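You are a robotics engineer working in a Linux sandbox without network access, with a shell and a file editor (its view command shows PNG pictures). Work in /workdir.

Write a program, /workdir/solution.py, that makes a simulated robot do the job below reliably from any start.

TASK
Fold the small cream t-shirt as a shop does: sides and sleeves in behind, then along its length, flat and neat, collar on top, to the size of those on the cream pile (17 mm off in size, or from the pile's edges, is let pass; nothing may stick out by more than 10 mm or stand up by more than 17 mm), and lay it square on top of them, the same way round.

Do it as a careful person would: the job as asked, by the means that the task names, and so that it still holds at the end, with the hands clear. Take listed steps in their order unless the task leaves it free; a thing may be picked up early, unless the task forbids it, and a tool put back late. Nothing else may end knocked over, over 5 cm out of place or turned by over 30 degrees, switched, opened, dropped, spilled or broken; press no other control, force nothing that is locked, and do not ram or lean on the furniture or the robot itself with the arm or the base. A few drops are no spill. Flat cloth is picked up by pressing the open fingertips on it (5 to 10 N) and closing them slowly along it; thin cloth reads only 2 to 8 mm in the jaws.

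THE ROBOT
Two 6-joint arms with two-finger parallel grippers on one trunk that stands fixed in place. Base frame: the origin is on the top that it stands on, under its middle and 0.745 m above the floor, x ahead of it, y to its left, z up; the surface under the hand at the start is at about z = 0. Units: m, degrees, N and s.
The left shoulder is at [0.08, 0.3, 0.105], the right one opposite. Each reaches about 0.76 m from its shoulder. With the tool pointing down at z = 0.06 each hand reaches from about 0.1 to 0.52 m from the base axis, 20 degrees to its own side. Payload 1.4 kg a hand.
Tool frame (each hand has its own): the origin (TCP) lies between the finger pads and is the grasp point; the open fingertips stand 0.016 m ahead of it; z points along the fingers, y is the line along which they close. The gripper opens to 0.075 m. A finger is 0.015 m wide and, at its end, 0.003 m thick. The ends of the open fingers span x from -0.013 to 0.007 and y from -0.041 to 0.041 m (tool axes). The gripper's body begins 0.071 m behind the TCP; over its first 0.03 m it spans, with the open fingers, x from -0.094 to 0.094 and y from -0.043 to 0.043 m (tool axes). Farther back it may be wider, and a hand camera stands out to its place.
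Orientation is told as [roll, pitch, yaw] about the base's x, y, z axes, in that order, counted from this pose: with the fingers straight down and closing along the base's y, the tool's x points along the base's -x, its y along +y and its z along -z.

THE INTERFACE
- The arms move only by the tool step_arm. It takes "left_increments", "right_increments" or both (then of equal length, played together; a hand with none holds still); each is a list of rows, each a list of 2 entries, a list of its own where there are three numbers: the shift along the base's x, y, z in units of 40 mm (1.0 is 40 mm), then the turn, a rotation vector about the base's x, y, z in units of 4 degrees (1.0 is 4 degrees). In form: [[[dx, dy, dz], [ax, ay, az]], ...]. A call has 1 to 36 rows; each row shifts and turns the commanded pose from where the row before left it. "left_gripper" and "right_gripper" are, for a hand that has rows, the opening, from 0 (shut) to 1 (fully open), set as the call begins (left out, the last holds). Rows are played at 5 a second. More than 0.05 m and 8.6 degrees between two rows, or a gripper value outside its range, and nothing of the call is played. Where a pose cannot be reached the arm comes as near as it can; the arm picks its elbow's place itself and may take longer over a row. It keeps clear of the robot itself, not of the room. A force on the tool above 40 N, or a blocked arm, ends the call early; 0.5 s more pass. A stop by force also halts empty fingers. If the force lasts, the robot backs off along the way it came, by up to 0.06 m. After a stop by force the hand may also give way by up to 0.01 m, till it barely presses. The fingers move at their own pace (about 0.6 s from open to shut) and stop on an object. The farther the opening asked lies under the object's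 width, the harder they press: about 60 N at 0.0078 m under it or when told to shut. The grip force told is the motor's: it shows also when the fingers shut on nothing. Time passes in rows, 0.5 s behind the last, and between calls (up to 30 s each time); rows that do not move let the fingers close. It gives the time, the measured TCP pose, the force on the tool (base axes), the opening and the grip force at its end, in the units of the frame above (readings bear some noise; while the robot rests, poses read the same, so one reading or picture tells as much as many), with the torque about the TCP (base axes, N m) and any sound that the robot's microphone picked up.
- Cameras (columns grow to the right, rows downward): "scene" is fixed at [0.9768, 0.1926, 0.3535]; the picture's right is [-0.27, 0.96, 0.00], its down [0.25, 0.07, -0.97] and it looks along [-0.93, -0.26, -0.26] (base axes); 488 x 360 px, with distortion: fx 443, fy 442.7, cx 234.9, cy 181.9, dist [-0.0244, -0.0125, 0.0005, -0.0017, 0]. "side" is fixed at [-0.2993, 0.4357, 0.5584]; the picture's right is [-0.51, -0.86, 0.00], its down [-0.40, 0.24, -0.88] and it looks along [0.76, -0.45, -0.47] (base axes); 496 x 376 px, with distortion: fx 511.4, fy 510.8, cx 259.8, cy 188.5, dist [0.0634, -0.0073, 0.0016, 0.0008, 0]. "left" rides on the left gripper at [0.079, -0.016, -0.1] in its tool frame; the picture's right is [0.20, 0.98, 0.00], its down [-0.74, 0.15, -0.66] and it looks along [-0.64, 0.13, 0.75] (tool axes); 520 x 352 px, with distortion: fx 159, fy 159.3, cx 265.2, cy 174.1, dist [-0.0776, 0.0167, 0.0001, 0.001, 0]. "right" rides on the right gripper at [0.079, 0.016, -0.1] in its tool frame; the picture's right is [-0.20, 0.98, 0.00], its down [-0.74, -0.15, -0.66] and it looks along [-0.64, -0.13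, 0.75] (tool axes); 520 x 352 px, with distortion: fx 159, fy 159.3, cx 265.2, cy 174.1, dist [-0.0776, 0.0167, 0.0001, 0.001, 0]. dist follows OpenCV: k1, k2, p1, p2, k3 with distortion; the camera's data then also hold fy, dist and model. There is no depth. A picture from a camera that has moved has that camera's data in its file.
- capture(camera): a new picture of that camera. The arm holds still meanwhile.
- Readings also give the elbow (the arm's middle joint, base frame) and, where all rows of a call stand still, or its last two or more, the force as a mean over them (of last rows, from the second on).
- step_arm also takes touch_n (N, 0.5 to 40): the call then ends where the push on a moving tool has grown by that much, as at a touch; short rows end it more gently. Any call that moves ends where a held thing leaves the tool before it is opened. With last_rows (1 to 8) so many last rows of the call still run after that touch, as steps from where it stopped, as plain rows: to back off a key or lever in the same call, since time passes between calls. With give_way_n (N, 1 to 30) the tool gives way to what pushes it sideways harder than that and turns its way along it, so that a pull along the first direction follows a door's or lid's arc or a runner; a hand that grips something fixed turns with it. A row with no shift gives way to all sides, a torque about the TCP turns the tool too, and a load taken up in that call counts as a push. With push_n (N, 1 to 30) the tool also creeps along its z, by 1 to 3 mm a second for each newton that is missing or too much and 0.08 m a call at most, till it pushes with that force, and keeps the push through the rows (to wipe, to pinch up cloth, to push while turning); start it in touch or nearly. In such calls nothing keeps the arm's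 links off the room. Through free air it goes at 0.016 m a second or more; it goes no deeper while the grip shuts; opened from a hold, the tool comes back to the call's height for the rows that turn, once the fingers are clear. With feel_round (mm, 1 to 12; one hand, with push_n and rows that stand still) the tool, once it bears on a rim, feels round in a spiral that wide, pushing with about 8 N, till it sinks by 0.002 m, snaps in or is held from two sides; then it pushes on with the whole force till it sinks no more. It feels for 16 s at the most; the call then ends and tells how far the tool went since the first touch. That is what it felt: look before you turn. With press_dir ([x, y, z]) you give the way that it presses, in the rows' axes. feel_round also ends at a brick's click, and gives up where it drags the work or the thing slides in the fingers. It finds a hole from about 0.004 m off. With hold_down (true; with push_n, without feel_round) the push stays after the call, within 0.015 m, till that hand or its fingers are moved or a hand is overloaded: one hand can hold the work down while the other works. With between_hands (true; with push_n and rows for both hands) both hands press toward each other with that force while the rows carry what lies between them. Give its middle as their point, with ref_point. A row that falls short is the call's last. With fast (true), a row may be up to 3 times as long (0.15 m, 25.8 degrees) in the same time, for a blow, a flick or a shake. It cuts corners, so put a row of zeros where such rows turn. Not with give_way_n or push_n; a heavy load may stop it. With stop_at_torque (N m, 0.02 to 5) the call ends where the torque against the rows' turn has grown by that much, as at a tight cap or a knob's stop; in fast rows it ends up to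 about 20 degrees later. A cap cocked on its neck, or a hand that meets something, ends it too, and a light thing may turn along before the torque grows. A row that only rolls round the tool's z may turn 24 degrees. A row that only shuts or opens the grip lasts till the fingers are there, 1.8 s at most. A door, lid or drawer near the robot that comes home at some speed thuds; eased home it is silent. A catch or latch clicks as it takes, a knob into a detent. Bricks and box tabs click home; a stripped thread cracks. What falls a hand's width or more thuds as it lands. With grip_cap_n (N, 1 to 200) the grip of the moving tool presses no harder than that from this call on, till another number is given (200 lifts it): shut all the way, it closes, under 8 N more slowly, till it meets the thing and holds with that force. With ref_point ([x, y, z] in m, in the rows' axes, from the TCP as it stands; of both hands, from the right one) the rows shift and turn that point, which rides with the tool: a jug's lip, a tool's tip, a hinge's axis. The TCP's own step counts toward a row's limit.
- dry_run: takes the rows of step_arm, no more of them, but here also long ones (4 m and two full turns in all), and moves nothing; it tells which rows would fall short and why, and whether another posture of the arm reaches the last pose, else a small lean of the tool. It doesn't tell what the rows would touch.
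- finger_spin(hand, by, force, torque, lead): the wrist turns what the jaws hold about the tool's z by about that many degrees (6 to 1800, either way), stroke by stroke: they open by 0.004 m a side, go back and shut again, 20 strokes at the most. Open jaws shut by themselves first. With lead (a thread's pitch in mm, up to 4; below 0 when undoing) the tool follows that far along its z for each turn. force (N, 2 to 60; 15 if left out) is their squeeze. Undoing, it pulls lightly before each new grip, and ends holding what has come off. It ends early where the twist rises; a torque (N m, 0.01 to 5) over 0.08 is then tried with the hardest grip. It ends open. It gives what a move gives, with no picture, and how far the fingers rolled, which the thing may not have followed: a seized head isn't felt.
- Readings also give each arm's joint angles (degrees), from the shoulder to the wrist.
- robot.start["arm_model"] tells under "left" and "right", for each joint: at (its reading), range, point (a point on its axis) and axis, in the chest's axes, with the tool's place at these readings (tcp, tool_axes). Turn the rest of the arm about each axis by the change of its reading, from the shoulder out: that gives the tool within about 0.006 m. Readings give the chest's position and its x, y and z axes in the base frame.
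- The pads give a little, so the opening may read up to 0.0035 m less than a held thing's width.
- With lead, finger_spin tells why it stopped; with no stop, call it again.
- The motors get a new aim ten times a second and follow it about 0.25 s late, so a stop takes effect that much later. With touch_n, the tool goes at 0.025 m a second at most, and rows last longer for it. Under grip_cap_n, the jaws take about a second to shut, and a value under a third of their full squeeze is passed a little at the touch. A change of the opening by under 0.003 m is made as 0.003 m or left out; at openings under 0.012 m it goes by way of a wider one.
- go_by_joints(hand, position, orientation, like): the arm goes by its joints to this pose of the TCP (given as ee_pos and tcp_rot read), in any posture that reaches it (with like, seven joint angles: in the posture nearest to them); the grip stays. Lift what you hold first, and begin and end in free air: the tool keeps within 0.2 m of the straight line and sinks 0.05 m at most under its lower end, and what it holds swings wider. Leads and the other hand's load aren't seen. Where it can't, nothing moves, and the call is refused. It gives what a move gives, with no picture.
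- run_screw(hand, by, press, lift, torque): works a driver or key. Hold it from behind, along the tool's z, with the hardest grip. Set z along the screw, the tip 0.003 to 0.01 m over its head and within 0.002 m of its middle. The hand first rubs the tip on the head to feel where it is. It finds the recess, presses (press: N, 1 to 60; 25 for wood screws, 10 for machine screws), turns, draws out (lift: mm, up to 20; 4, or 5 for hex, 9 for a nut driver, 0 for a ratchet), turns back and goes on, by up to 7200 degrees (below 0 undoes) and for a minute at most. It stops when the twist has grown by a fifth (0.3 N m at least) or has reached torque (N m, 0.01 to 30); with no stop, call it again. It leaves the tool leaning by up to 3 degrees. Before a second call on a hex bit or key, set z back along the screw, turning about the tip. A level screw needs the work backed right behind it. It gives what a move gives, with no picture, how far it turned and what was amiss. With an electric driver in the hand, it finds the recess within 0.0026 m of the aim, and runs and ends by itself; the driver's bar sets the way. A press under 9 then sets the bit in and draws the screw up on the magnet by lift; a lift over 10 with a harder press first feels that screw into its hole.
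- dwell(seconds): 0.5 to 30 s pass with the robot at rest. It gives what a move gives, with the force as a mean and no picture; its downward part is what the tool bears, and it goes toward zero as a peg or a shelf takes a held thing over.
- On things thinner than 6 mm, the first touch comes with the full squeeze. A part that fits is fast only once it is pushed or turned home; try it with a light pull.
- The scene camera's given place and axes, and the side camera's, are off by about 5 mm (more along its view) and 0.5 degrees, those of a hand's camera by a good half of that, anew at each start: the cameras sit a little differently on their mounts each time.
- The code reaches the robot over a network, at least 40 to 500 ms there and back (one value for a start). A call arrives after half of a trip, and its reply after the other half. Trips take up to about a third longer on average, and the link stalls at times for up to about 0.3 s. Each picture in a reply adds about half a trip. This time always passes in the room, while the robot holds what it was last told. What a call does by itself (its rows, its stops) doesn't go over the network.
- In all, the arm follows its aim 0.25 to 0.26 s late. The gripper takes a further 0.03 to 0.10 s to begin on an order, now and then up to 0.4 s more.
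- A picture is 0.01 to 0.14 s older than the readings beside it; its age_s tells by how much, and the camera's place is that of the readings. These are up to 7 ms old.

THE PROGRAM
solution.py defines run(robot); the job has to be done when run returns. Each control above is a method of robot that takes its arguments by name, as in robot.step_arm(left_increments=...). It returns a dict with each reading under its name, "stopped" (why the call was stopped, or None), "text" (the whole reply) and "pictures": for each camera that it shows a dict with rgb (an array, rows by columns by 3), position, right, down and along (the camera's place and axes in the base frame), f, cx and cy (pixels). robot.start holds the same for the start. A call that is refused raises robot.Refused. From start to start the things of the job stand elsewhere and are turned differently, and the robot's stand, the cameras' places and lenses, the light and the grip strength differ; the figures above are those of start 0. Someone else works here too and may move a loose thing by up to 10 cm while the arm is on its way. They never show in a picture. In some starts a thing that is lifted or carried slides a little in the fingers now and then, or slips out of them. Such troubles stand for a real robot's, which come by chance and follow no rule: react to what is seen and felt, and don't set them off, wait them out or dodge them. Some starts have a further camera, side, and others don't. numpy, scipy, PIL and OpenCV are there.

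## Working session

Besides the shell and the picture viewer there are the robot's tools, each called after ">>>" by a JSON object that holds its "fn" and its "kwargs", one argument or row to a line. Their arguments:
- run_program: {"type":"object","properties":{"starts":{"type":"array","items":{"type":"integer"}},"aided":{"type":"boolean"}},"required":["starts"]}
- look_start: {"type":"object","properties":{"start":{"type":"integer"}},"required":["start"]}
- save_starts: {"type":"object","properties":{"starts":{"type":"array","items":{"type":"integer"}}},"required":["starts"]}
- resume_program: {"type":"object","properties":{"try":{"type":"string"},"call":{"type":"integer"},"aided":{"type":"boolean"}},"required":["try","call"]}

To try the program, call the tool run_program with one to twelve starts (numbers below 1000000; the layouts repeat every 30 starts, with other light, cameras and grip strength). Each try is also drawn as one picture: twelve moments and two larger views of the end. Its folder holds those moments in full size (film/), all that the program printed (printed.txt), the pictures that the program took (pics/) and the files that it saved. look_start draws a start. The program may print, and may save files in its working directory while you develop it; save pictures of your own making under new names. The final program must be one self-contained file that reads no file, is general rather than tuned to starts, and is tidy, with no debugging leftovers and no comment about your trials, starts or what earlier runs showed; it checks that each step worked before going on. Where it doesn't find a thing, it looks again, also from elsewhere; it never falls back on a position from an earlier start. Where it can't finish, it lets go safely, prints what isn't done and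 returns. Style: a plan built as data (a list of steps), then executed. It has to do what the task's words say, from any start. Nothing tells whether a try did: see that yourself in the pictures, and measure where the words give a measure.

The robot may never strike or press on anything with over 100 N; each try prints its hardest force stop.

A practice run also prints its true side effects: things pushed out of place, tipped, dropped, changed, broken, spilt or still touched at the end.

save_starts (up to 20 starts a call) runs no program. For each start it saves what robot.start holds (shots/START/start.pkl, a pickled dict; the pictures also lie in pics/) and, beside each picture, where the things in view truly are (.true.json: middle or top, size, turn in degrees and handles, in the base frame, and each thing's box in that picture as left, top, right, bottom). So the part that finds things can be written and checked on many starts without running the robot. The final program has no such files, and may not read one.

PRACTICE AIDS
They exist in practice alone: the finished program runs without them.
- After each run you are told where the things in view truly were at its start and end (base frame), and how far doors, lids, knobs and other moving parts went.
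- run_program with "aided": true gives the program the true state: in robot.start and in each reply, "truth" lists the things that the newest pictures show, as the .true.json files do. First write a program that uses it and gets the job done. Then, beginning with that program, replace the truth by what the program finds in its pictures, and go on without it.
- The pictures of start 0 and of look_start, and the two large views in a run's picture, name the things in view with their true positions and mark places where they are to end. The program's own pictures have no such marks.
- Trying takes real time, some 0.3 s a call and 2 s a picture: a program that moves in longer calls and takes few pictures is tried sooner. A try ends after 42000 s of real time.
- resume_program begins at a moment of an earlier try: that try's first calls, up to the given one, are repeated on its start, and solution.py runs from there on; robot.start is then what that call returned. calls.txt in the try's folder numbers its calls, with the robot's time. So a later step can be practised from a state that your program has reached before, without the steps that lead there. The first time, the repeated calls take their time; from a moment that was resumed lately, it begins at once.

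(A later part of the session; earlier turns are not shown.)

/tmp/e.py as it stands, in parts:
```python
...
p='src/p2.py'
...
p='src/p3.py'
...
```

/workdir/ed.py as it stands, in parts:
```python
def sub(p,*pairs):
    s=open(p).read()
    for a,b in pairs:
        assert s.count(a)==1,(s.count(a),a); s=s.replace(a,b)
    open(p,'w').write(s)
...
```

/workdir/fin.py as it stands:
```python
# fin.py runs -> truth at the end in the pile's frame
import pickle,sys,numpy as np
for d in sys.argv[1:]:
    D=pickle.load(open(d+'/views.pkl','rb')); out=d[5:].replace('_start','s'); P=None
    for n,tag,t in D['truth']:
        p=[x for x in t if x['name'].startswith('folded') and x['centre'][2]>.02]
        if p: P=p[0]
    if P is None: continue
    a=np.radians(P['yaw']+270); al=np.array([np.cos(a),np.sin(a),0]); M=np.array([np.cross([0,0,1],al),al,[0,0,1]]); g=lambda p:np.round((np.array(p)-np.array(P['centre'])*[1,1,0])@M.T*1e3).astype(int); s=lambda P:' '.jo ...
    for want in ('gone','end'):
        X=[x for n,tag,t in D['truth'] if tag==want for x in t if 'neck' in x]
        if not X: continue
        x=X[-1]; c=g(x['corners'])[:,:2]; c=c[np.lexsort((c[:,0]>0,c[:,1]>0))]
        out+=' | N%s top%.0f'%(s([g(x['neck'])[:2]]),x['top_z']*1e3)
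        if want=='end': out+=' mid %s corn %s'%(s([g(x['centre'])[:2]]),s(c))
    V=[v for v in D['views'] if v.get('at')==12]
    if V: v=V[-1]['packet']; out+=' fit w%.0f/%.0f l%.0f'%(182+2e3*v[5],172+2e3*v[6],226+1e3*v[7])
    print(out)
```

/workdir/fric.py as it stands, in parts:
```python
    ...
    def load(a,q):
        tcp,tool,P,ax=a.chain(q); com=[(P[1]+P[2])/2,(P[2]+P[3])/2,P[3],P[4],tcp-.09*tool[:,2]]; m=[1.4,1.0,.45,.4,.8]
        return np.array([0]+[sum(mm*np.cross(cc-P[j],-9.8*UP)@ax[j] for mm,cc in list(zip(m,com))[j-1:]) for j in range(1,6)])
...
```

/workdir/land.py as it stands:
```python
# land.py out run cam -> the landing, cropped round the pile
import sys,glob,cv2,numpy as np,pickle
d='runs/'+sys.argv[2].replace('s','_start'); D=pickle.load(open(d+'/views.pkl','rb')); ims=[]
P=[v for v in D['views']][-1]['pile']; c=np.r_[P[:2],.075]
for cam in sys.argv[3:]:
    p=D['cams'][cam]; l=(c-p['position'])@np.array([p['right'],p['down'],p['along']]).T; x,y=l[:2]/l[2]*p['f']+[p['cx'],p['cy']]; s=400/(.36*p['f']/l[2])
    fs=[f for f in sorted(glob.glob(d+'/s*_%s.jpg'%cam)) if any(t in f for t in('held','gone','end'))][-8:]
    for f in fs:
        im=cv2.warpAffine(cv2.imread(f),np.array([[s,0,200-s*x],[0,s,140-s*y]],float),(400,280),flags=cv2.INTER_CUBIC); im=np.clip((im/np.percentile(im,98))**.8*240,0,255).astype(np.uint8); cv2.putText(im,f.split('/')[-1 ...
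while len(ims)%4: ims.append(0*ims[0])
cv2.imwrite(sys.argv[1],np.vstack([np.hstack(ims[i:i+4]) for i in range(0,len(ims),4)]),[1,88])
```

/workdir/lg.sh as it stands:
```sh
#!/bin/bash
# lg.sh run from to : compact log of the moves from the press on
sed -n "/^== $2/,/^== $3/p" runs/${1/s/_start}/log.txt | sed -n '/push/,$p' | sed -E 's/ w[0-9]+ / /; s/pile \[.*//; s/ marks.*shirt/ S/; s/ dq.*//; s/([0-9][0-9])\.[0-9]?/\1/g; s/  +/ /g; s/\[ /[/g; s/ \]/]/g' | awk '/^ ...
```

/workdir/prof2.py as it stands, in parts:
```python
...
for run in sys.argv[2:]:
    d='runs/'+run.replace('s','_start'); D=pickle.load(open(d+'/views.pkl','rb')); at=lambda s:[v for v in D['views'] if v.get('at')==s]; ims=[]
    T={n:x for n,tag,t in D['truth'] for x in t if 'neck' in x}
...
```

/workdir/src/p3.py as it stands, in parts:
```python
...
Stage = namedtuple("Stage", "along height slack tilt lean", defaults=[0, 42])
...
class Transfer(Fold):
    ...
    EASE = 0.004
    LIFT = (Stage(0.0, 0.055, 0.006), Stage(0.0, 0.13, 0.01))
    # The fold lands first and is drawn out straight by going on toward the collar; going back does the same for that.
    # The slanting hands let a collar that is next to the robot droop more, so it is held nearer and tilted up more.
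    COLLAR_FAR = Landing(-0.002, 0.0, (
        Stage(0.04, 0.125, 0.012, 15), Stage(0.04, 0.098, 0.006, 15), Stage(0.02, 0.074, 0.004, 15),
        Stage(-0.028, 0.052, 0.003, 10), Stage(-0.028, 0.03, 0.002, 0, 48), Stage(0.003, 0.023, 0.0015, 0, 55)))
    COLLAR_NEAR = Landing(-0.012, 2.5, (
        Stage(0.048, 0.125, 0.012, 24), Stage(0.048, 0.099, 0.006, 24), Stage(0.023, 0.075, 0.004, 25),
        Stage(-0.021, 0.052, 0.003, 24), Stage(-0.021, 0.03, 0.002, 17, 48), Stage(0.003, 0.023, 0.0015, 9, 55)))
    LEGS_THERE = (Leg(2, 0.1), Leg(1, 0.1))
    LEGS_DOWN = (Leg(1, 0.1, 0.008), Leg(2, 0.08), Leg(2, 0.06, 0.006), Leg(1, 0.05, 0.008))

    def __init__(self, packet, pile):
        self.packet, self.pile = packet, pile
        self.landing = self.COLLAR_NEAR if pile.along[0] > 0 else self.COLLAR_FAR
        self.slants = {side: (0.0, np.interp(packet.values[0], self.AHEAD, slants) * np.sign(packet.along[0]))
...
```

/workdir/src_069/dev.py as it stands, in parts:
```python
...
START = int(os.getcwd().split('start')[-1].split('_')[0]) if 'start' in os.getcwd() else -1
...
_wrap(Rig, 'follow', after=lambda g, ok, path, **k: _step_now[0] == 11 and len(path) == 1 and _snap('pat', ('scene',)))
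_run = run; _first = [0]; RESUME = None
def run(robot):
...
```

View /workdir/v/e.jpg

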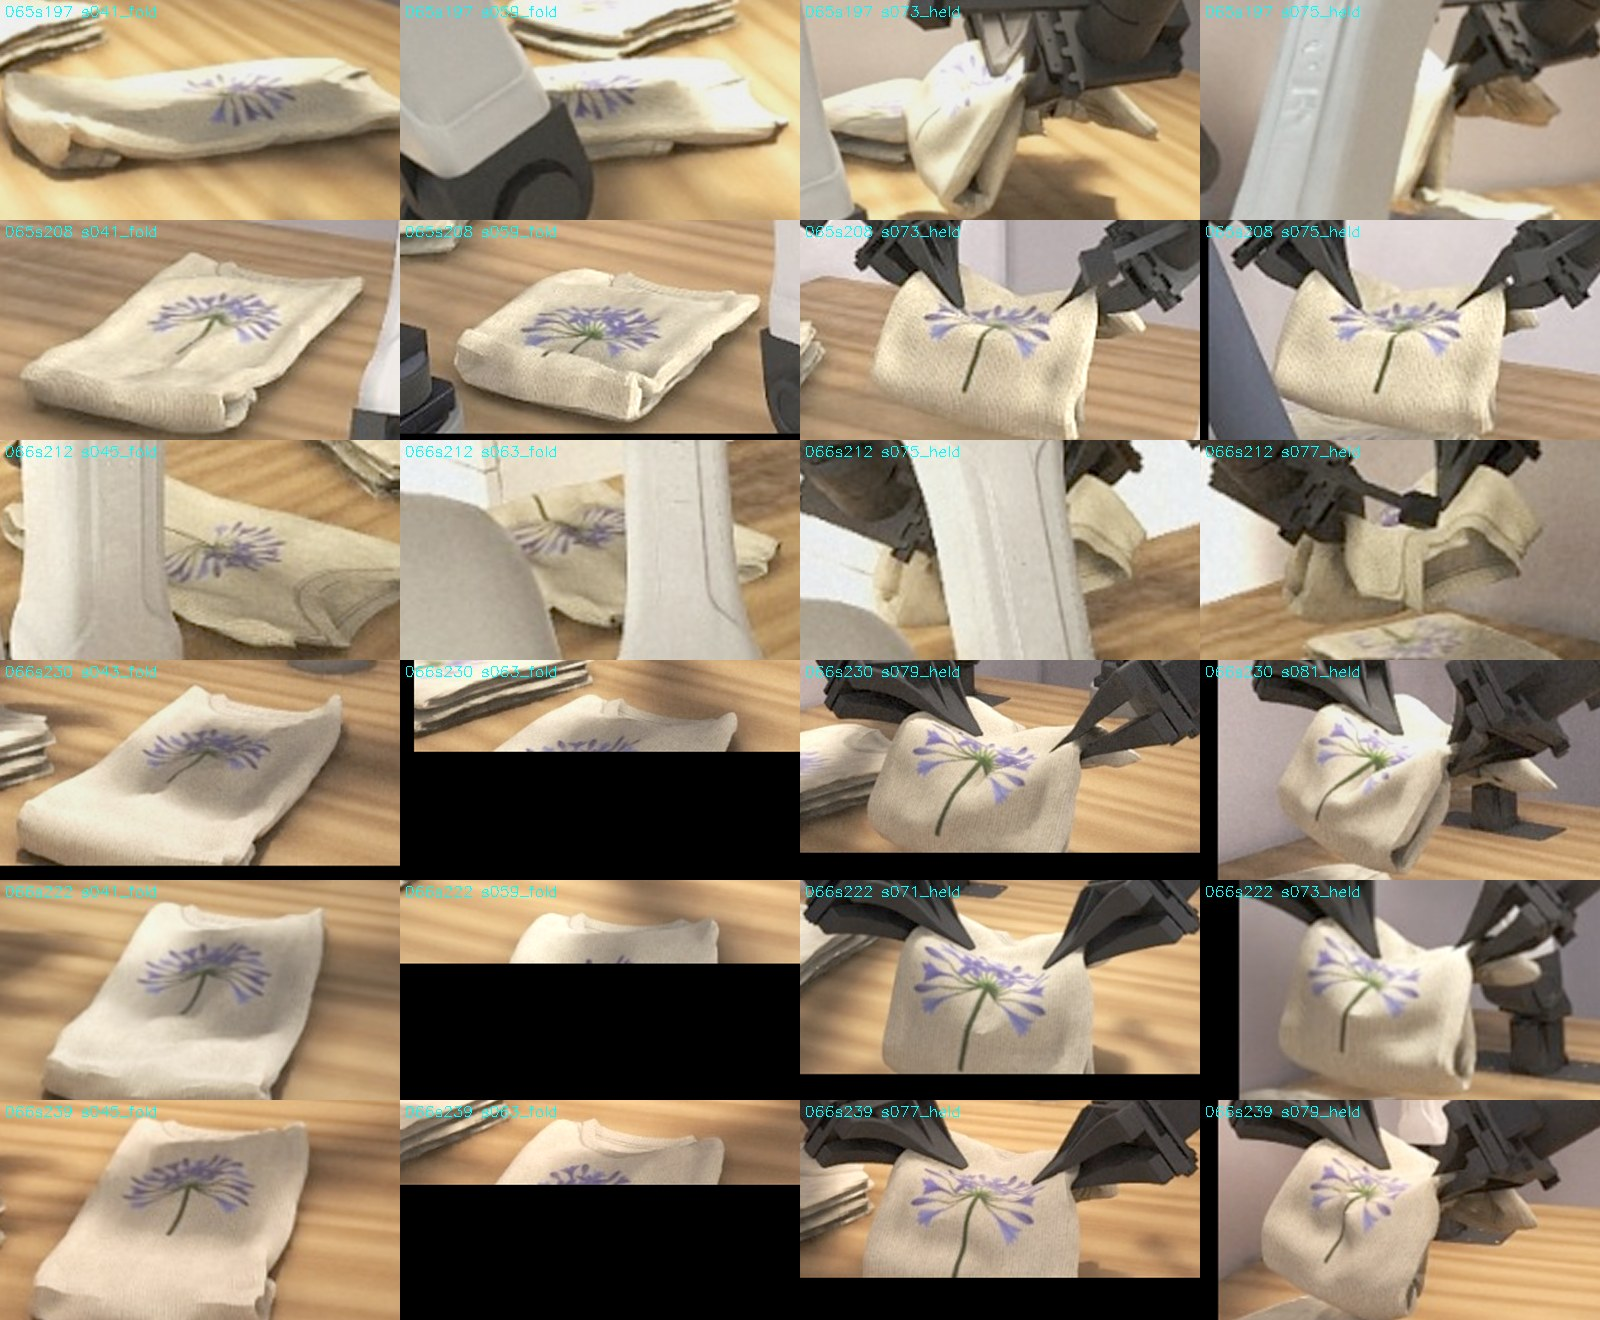

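```bash
cd /workdir && export OMP_NUM_THREADS=1 OPENBLAS_NUM_THREADS=1 && cat > land2.py <<'EOF'
# land2.py runs -> per landing stage, in the pile's frame: grip along,z ; fold corners along,z ; neck along,z
import pickle,sys,re,numpy as np
for d in sys.argv[1:]:
    D=pickle.load(open(d+'/views.pkl','rb')); P=[v for v in D['views'] if v.get('at')==10][-1]['pile']; al=np.array([np.cos(P[2]),np.sin(P[2]),0]); o=np.r_[P[:2],.042]
    g=lambda p:np.stack([(np.array(p)-o)@al,(np.array(p)-o)[...,2]],-1)*1e3
    n0=[v for v in D['views'] if v.get('at')==10][-1]['n']
    T=[(n,tag,x) for n,tag,t in D['truth'] for x in t if 'neck' in x and n>n0 and tag in('held','end')]; T=[t for t,p in zip(T,[(-9,'',{})]+T) if t[2].get('neck')!=p[2].get('neck') and not (t[0]==p[0]+1 and np.abs(np.array(t[2]['centre'])-p[2]['centre']).max()<.0015)]
    out=d[5:].replace('_start','s')+' '+'FN'[int(al[0]>0)]
    for n,tag,x in T:
        c=g(x['corners']); c=c[np.argsort(c[:,0])]; out+=' |%4.0f,%2.0f %4.0f,%2.0f'%(*c[2:].mean(0),*g(x['neck']))
    print(out,'t%.0f'%(x['top_z']*1e3-42))
EOF
python land2.py runs/065_start1{81,90,91,97,99} runs/065_start208 runs/067* runs/070*; for r in 067s290 067s272 067s282 067s285 067s299 070s302 067s273 067s274 070s308; do echo $r; ./lg.sh $r 10 11 | grep -A6 "^ fit.* r \[.*\]\|^ fit.* l \[" | tail -7 | grep -v fit | grep -v open | sed 's/.*miss//' | tr '\n' '|'; echo; done
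```

```text
065s181 F | 119,60  -58,109 | 113,24  -75,56 |  85,19 -122,-2 | 101,18 -107, 1 | 110,18 -100, 1 | 121, 8 -103, 1 t31
065s190 F | 125,62  -50,125 | 109,23  -76,79 |  82,24 -119, 7 | 104,18  -97, 1 | 111,11 -110, 1 t31
065s191 F | 112,68  -52,109 | 103,28  -73,55 |  79,12 -113, 2 |  75, 5 -112, 2 |  99,10 -104, 1 | 105, 9 -100, 1 | 114,11 -111, 1 t30
065s197 F |  99,69  -69,106 |  92,24  -91,52 |  71,21 -137,-5 |  96,15 -120, 1 |  99,12 -115, 1 | 107, 5 -119, 1 t33
065s199 F | 107,65  -55,101 | 102,28  -69,53 |  76,13 -119, 1 |  86, 8 -104, 9 | 104,16 -101, 1 t36
065s208 F | 116,56  -40,98 | 111,21  -63,50 |  80,14 -114, 2 |  83,17 -113, 1 | 109,24  -97, 1 | 112,24  -93, 1 | 122, 7  -97, 1 t31
067s270 N | 103,58  -43,66 | 104,21  -64,29 |  84,24 -112,-4 |  95,19  -99, 1 | 118,16  -95, 1 t59
067s272 N | 107,58  -32,94 | 106,50  -33,90 | 108, 9  -53,49 |  82,12  -98,15 |  99,15  -88, 1 | 110, 5  -99, 2 t38
067s273 F | 107,68  -61,121 |  93,20  -83,69 |  67,14 -130,10 |  67,14 -130, 5 |  90,18 -107, 1 |  91,18 -102, 1 |  97, 8 -114, 1 t35
067s274 F | 102,56  -55,104 | 101,20  -73,51 |  77,18 -123,-2 |  93,15 -110, 3 | 101,14 -103, 1 | 115,10 -105, 1 t35
067s282 N | 100,58  -63,89 |  92,25  -86,63 |  74,15 -127, 4 |  76,15 -124, 3 |  90,15 -102, 1 | 104,11 -111, 1 t32
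067s285 N | 119,56  -37,88 | 110,21  -62,62 |  94,18 -106,20 |  94,18 -107,22 |  99,20  -96, 8 | 108,19  -88, 7 | 118,12  -96, 1 t35
067s290 N | 104,54  -38,96 | 111,13  -59,40 |  86,12 -106, 1 |  98, 8  -88, 2 |  99, 7  -87, 1 | 108, 8  -96, 1 t38
067s299 N | 111,58  -44,94 | 110,54  -43,92 | 109, 8  -61,59 |  94,19 -105, 7 | 108,12  -88, 1 | 110,10  -86, 1 | 128,12  -84, 1 t34
070s302 N | 102,48  -43,89 | 108,10  -62,50 |  88,17 -109, 7 | 107,12  -93, 1 | 115, 4 -101, 1 t34
070s308 F | 121,76  -56,119 | 103,36  -75,71 |  75,14 -121, 5 |  88,18 -101, 6 | 100,18  -90, 6 | 115,13  -96, 1 t35
070s316 F | 124,62  -32,88 | 116,18  -49,38 |  87,16  -99, 1 | 107,14  -95, 1 | 119, 6  -97, 1 t35
067s290
 [2.6 -2. 4.] [0.1 -3. 1.7]| [-2. 0. -15] [0.3 -2.6 -7.4]| [-3.8 2. 3.3] [-2.9 1.2 3.2]| [1.9 2. 13] [0.1 1.2 5.1]| [1.3 -0.6 4.8] [1.8 -0.9 0.8]|
067s272
 [1.4 1.3 8.6] [0.2 1.6 2.1]| [-0.2 0.6 -1.7] [-0.3 -0.5 -0.4]| [-1.1 -3. -15] [1.1 -3.9 -1.3]| [-1.7 0.8 5.2] [-1.6 2.2 0.9]| [-1.6 0.5 2.9] [-3.4 1. -1.7]|
067s282
 [-0.6 1.7 -2.4] [0.8 6. -2.9]| [-0.9 -4.1 3.7] [-1.8 -0.8 3.]| [0.3 -2.9 -7.4] [1.1 -5.8 0.1]| [1.5 0.3 -1.2] [1.1 -1.3 -2.5]| [-2.7 1.8 4.4] [-0.3 -0.4 4.2]|
067s285
 [-0. 1.1 -0.4] [1.8 1.4 1.6]| [-0.2 -1.5 2.8] [-2.5 2.9 0.8]| [0.9 -2.9 -8.7] [1.8 -1.3 -0.4]| [0.6 -1. -4.7] [0.4 -0.2 1.4]| [-7.2 1.9 -3.4] [-10 3.3 0.7]| [0.3 1.3 2.] [-1.5 2.2 0.8]|
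067s299
 [-1.3 -0.5 8.3] [-0.7 0.5 1.7]| [1.8 -0.3 3.9] [-0.6 -0.9 0.3]| [1.5 -3. 5.2] [1.1 1.5 -2.2]| [-2.5 1.2 -11] [-1.8 -0.4 -1.6]| [-0.2 0.9 -7.8] [-0.1 -0.5 -0.8]| [-2.7 1. 7.9] [-2.6 0.7 0.9]|
070s302
 [-1. 2.3 -0.7] [2.1 0.6 0.5]| [1.7 -1.6 -7.7] [2.4 -1.3 -1.7]| [-2.9 -0.5 -1.5] [-3.5 -0.9 -1.1]| [-1.7 0.8 2.3] [-2.9 -0.5 0.5]| [1.7 -0.8 -5.2] [0.6 -0.1 0.5]|
067s273
 [0.6 -0.8 -0.7] [-2.8 -0.4 1.2]| [-1.5 1.1 -1.] [1.8 2.6 -0.5]| [2.1 -0.8 1.3] [1. 1.4 6.9]| [0.1 0.4 0.] [-0.8 -0.5 -2.7]| [1.4 -0.8 1.8] [2.8 -0.8 -9.3]| [1.4 0.7 -0.9] [-2. 0.1 5.9]|
067s274
 [-0.4 1.5 -0.1] [-0.2 -2.4 -1.4]| [-3.7 0.7 -4.1] [2.6 0.6 3.1]| [4.9 -1.2 2.8] [1. 0.3 2.9]| [2.4 0.1 -2.4] [7.1 2.6 -5.6]| [-1.7 -0.6 -1.] [-2.3 -1.1 -4.3]|
070s308
 [0. -1. -2.6] [-4. 0.3 0.1]| [0.1 0.8 0.8] [3.5 0.8 4.1]| [0.8 2.3 1.9] [1.3 -0.6 0.7]| [5.4 -0.6 -2.7] [7.2 0.6 -6.5]| [-4.2 0.4 -0.5] [-3.5 0.5 -5.1]|
```

```bash
cd /workdir && export OMP_NUM_THREADS=1 OPENBLAS_NUM_THREADS=1 && rm -rf src_072 && cp -r src src_072 && python - <<'EOF'
import pickle
for r in ('067_start290','067_start272','067_start299','067_start285','067_start282','070_start302','066_start230','066_start210','066_start225','066_start239'):
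    try: S=pickle.load(open('runs/%s/job10.pkl'%r,'rb')); print(r,S['count'],len(S['mean']))
    except Exception as e: print(r,e)
from ed import *
sub('src/p3.py',("Stage(0.048, 0.125, 0.012, 24), Stage(0.048, 0.099, 0.006, 24), Stage(0.023, 0.075, 0.004, 25),","Stage(0.064, 0.13, 0.012, 24), Stage(0.064, 0.107, 0.006, 24), Stage(0.028, 0.077, 0.004, 25),"))
sub('src/dev.py',("RESUME = None","RESUME = {290: ('067_start290', 10), 272: ('067_start272', 10), 230: ('066_start230', 10), 210: ('066_start210', 10), 225: ('066_start225', 10), 239: ('066_start239', 10)}.get(START)"))
EOF
./build.sh; head -3 runs/071_start290/log.txt | cut -c1-200; head -3 runs/071_start290/calls.txt; python -c "
import pickle; print(pickle.load(open('runs/067_start290/job11.pkl','rb'))['count'])"
```

```text
067_start290 142 131
067_start272 122 131
067_start299 137 131
067_start285 125 131
067_start282 119 131
070_start302 130 131
066_start230 146 131
066_start210 135 131
066_start225 121 131
066_start239 136 131
start R ('067_start290', 11, 12) None
   truth {'centre': [0.318, 0.12, 0.002], 'own_corners': [[0.559, -0.033, 0.002], [0.539, 0.299, 0.002], [0.189, 0.365, 0.003], [0.218, -0.139, 0.003]], 'neck': [0.115, 0.108, 0.002]}
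   truth {'centre': [0.466, -0.206, 0.031], 'yaw': 74.0}
1 4.4 s step_arm
2 4.5 s capture
3 4.6 s capture
199
```

>>> {"fn": "resume_program", "kwargs": {
  "try": "067_start290",
  "call": 142,
  "aided": true
}}

```text
start 290: the program ran to its end; ended at 353 s after 111 calls; force stops 0; side effects: none; picture: runs/073_start290/film.png
truly, at the start (base frame, m): small cream t-shirt middle [0.318, 0.12, 0.002], its own corners (two of the hem, then the upper outer ends) [[0.559, -0.033, 0.002], [0.539, 0.299, 0.002], [0.189, 0.365, 0.003], [0.218, -0.139, 0.003]], the middle of its top edge [0.115, 0.108, 0.002], 100% lying open; folded cream t-shirt middle [0.466, -0.206, 0.031], turned 74.0 degrees; folded cream t-shirt middle [0.471, -0.198, 0.01], turned 71.0 degrees; paper offcut middle [0.42, 0.58, 0.015], its own corners [[0.477, 0.545, 0.015], [0.482, 0.605, 0.015], [0.363, 0.615, 0.015], [0.358, 0.555, 0.015]], 100% lying open; blank watercolour sheet middle [0.405, 0.73, 0.015], its own corners [[0.495, 0.675, 0.015], [0.489, 0.794, 0.015], [0.315, 0.785, 0.015], [0.321, 0.666, 0.015]], 100% lying open
truly, at the end (base frame, m): small cream t-shirt middle [0.474, -0.207, 0.056], its own corners (two of the hem, then the upper outer ends) [[0.413, -0.207, 0.05], [0.433, -0.161, 0.053], [0.385, -0.238, 0.066], [0.428, -0.127, 0.052]], the middle of its top edge [0.361, -0.182, 0.043], 26% lying open; folded cream t-shirt middle [0.467, -0.205, 0.031], turned 74.0 degrees; folded cream t-shirt middle [0.472, -0.197, 0.01], turned 71.0 degrees
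The shirt lies folded on the pile: it is 5 mm off in size, 9 mm off the pile's edges, 16 mm thicker than the others.
```

>>> {"fn": "resume_program", "kwargs": {
  "try": "067_start272",
  "call": 122,
  "aided": true
}}

```text
start 272: the program ran to its end; ended at 306 s after 108 calls; force stops 0; side effects: none; picture: runs/074_start272/film.png
truly, at the start (base frame, m): small cream t-shirt middle [0.301, 0.078, 0.002], its own corners (two of the hem, then the upper outer ends) [[0.54, -0.078, 0.002], [0.524, 0.255, 0.002], [0.174, 0.324, 0.003], [0.198, -0.18, 0.003]], the middle of its top edge [0.098, 0.068, 0.002], 100% lying open; folded cream t-shirt middle [0.336, -0.307, 0.031], turned 69.0 degrees; folded cream t-shirt middle [0.342, -0.303, 0.01], turned 67.0 degrees; paper offcut middle [0.37, 0.53, 0.015], its own corners [[0.427, 0.495, 0.015], [0.432, 0.555, 0.015], [0.313, 0.565, 0.015], [0.308, 0.505, 0.015]], 100% lying open; blank watercolour sheet middle [0.355, 0.68, 0.015], its own corners [[0.445, 0.625, 0.015], [0.439, 0.744, 0.015], [0.265, 0.735, 0.015], [0.271, 0.616, 0.015]], 100% lying open
truly, at the end (base frame, m): small cream t-shirt middle [0.345, -0.313, 0.055], its own corners (two of the hem, then the upper outer ends) [[0.273, -0.314, 0.049], [0.314, -0.274, 0.058], [0.287, -0.327, 0.055], [0.304, -0.238, 0.054]], the middle of its top edge [0.236, -0.279, 0.043], 27% lying open; folded cream t-shirt middle [0.336, -0.308, 0.031], turned 69.0 degrees; folded cream t-shirt middle [0.342, -0.303, 0.01], turned 67.0 degrees
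Not done as asked: it is 1 mm off in size, 7 mm off the pile's edges, 18 mm thicker than the others.
```

```bash
cd /workdir && export OMP_NUM_THREADS=1 OPENBLAS_NUM_THREADS=1 && python land2.py runs/067_start290 runs/073_start290 runs/067_start272 runs/074_start272; python fin.py runs/067_start290 runs/073_start290 runs/067_start272 runs/074_start272; python land.py v/a.jpg 073s290 scene; python land.py v/b.jpg 074s272 scene; python -c "
import cv2,numpy as np; cv2.imwrite('v/e.jpg',np.vstack([cv2.imread('v/a.jpg'),cv2.imread('v/b.jpg')]))"; cat thick.py
```

```text
067s290 N | 104,54  -38,96 | 111,13  -59,40 |  86,12 -106, 1 |  98, 8  -88, 2 |  99, 7  -87, 1 | 108, 8  -96, 1 t38
073s290 N | 121,50  -24,98 | 121,16  -51,45 |  88,13 -103, 6 | 107,10  -89, 1 | 115,10  -99, 1 t37
067s272 N | 107,58  -32,94 | 106,50  -33,90 | 108, 9  -53,49 |  82,12  -98,15 |  99,15  -88, 1 | 110, 5  -99, 2 t38
074s272 N | 123,64  -23,94 | 115,16  -53,50 |  81,13 -104, 7 | 103,10  -91, 1 | 115, 8  -97, 1 t35
067s290 | N1,-97 top95 | N-7,-105 top80 mid -1,7 corn -79,-101 78,-103 -84,96 73,101 fit w188/163 l227
073s290 | N-3,-100 top94 | N-7,-108 top79 mid 0,7 corn -79,-104 83,-104 -87,101 72,111 fit w185/158 l231
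067s272 | N-1,-103 top99 | N-7,-105 top80 mid 0,6 corn -88,-79 82,-108 -79,111 88,95 fit w192/167 l227
074s272 | N-5,-102 top97 | N-9,-104 top77 mid -1,10 corn -90,-89 80,-107 -75,119 89,97 fit w191/165 l229
import sys,glob
from top import *
E=[]
for d in sys.argv[1:]:
    D=pickle.load(open(d+'/views.pkl','rb')); V=[v for v in D['views'] if v.get('at')==12][-2:]
    if len(V)<2: continue
    P=Packet(); P.values=V[-1]['packet']; x=[x for n,tag,t in D['truth'] if tag=='end' for x in t if 'neck' in x][-1]
    e=P.greatest_thickness([mk(v) for v in V])*1e3; t=x['top_z']*1e3-42; E.append(e-t); print(d[5:].replace('_start','s'),'%.0f/%.0f (base %.0f)'%(e,t,P.values[3]*1e3),end='; ')
print('\nmean %.1f sd %.1f'%(np.mean(E),np.std(E)))
```

View /workdir/v/e.jpg

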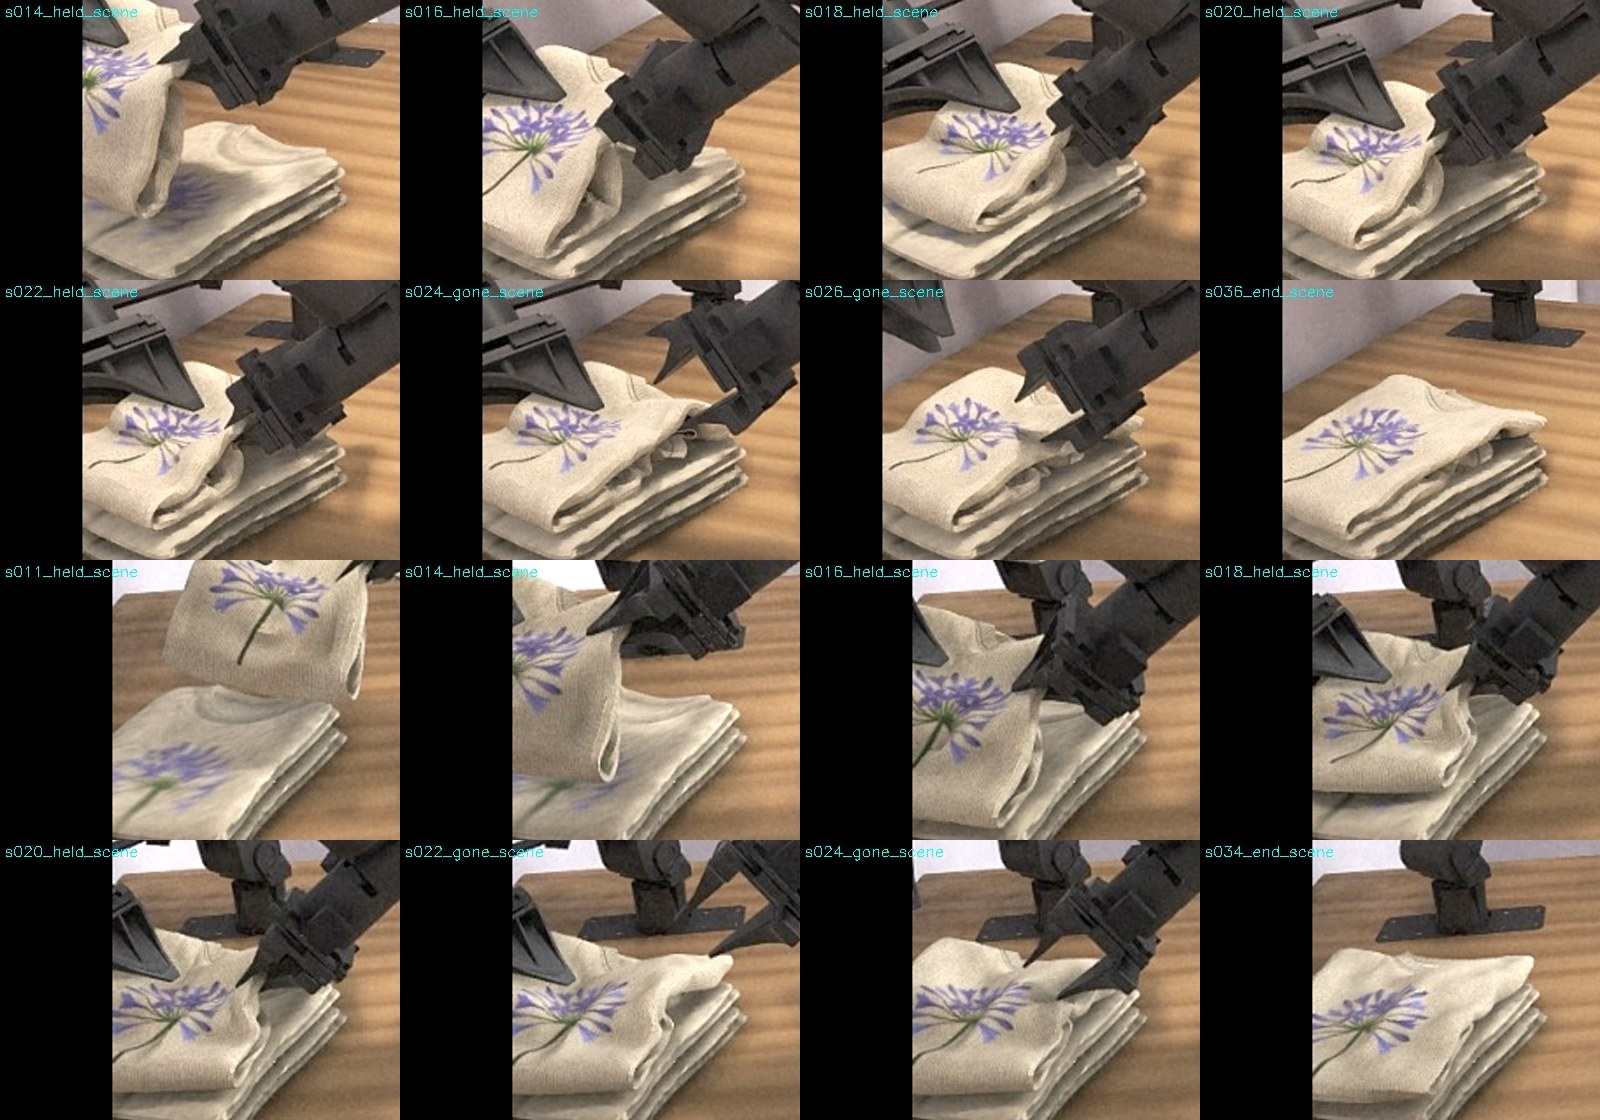

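```bash
cd /workdir && cp src_072/dev.py src/dev.py && ./build.sh final && diff solution.py sol_072.py; awk 'length>120' solution.py | wc -l; cp solution.py sol_075.py
```

```text
1140c1140
<         Stage(0.064, 0.13, 0.012, 24), Stage(0.064, 0.107, 0.006, 24), Stage(0.028, 0.077, 0.004, 25),
---
>         Stage(0.048, 0.125, 0.012, 24), Stage(0.048, 0.099, 0.006, 24), Stage(0.023, 0.075, 0.004, 25),
0
```

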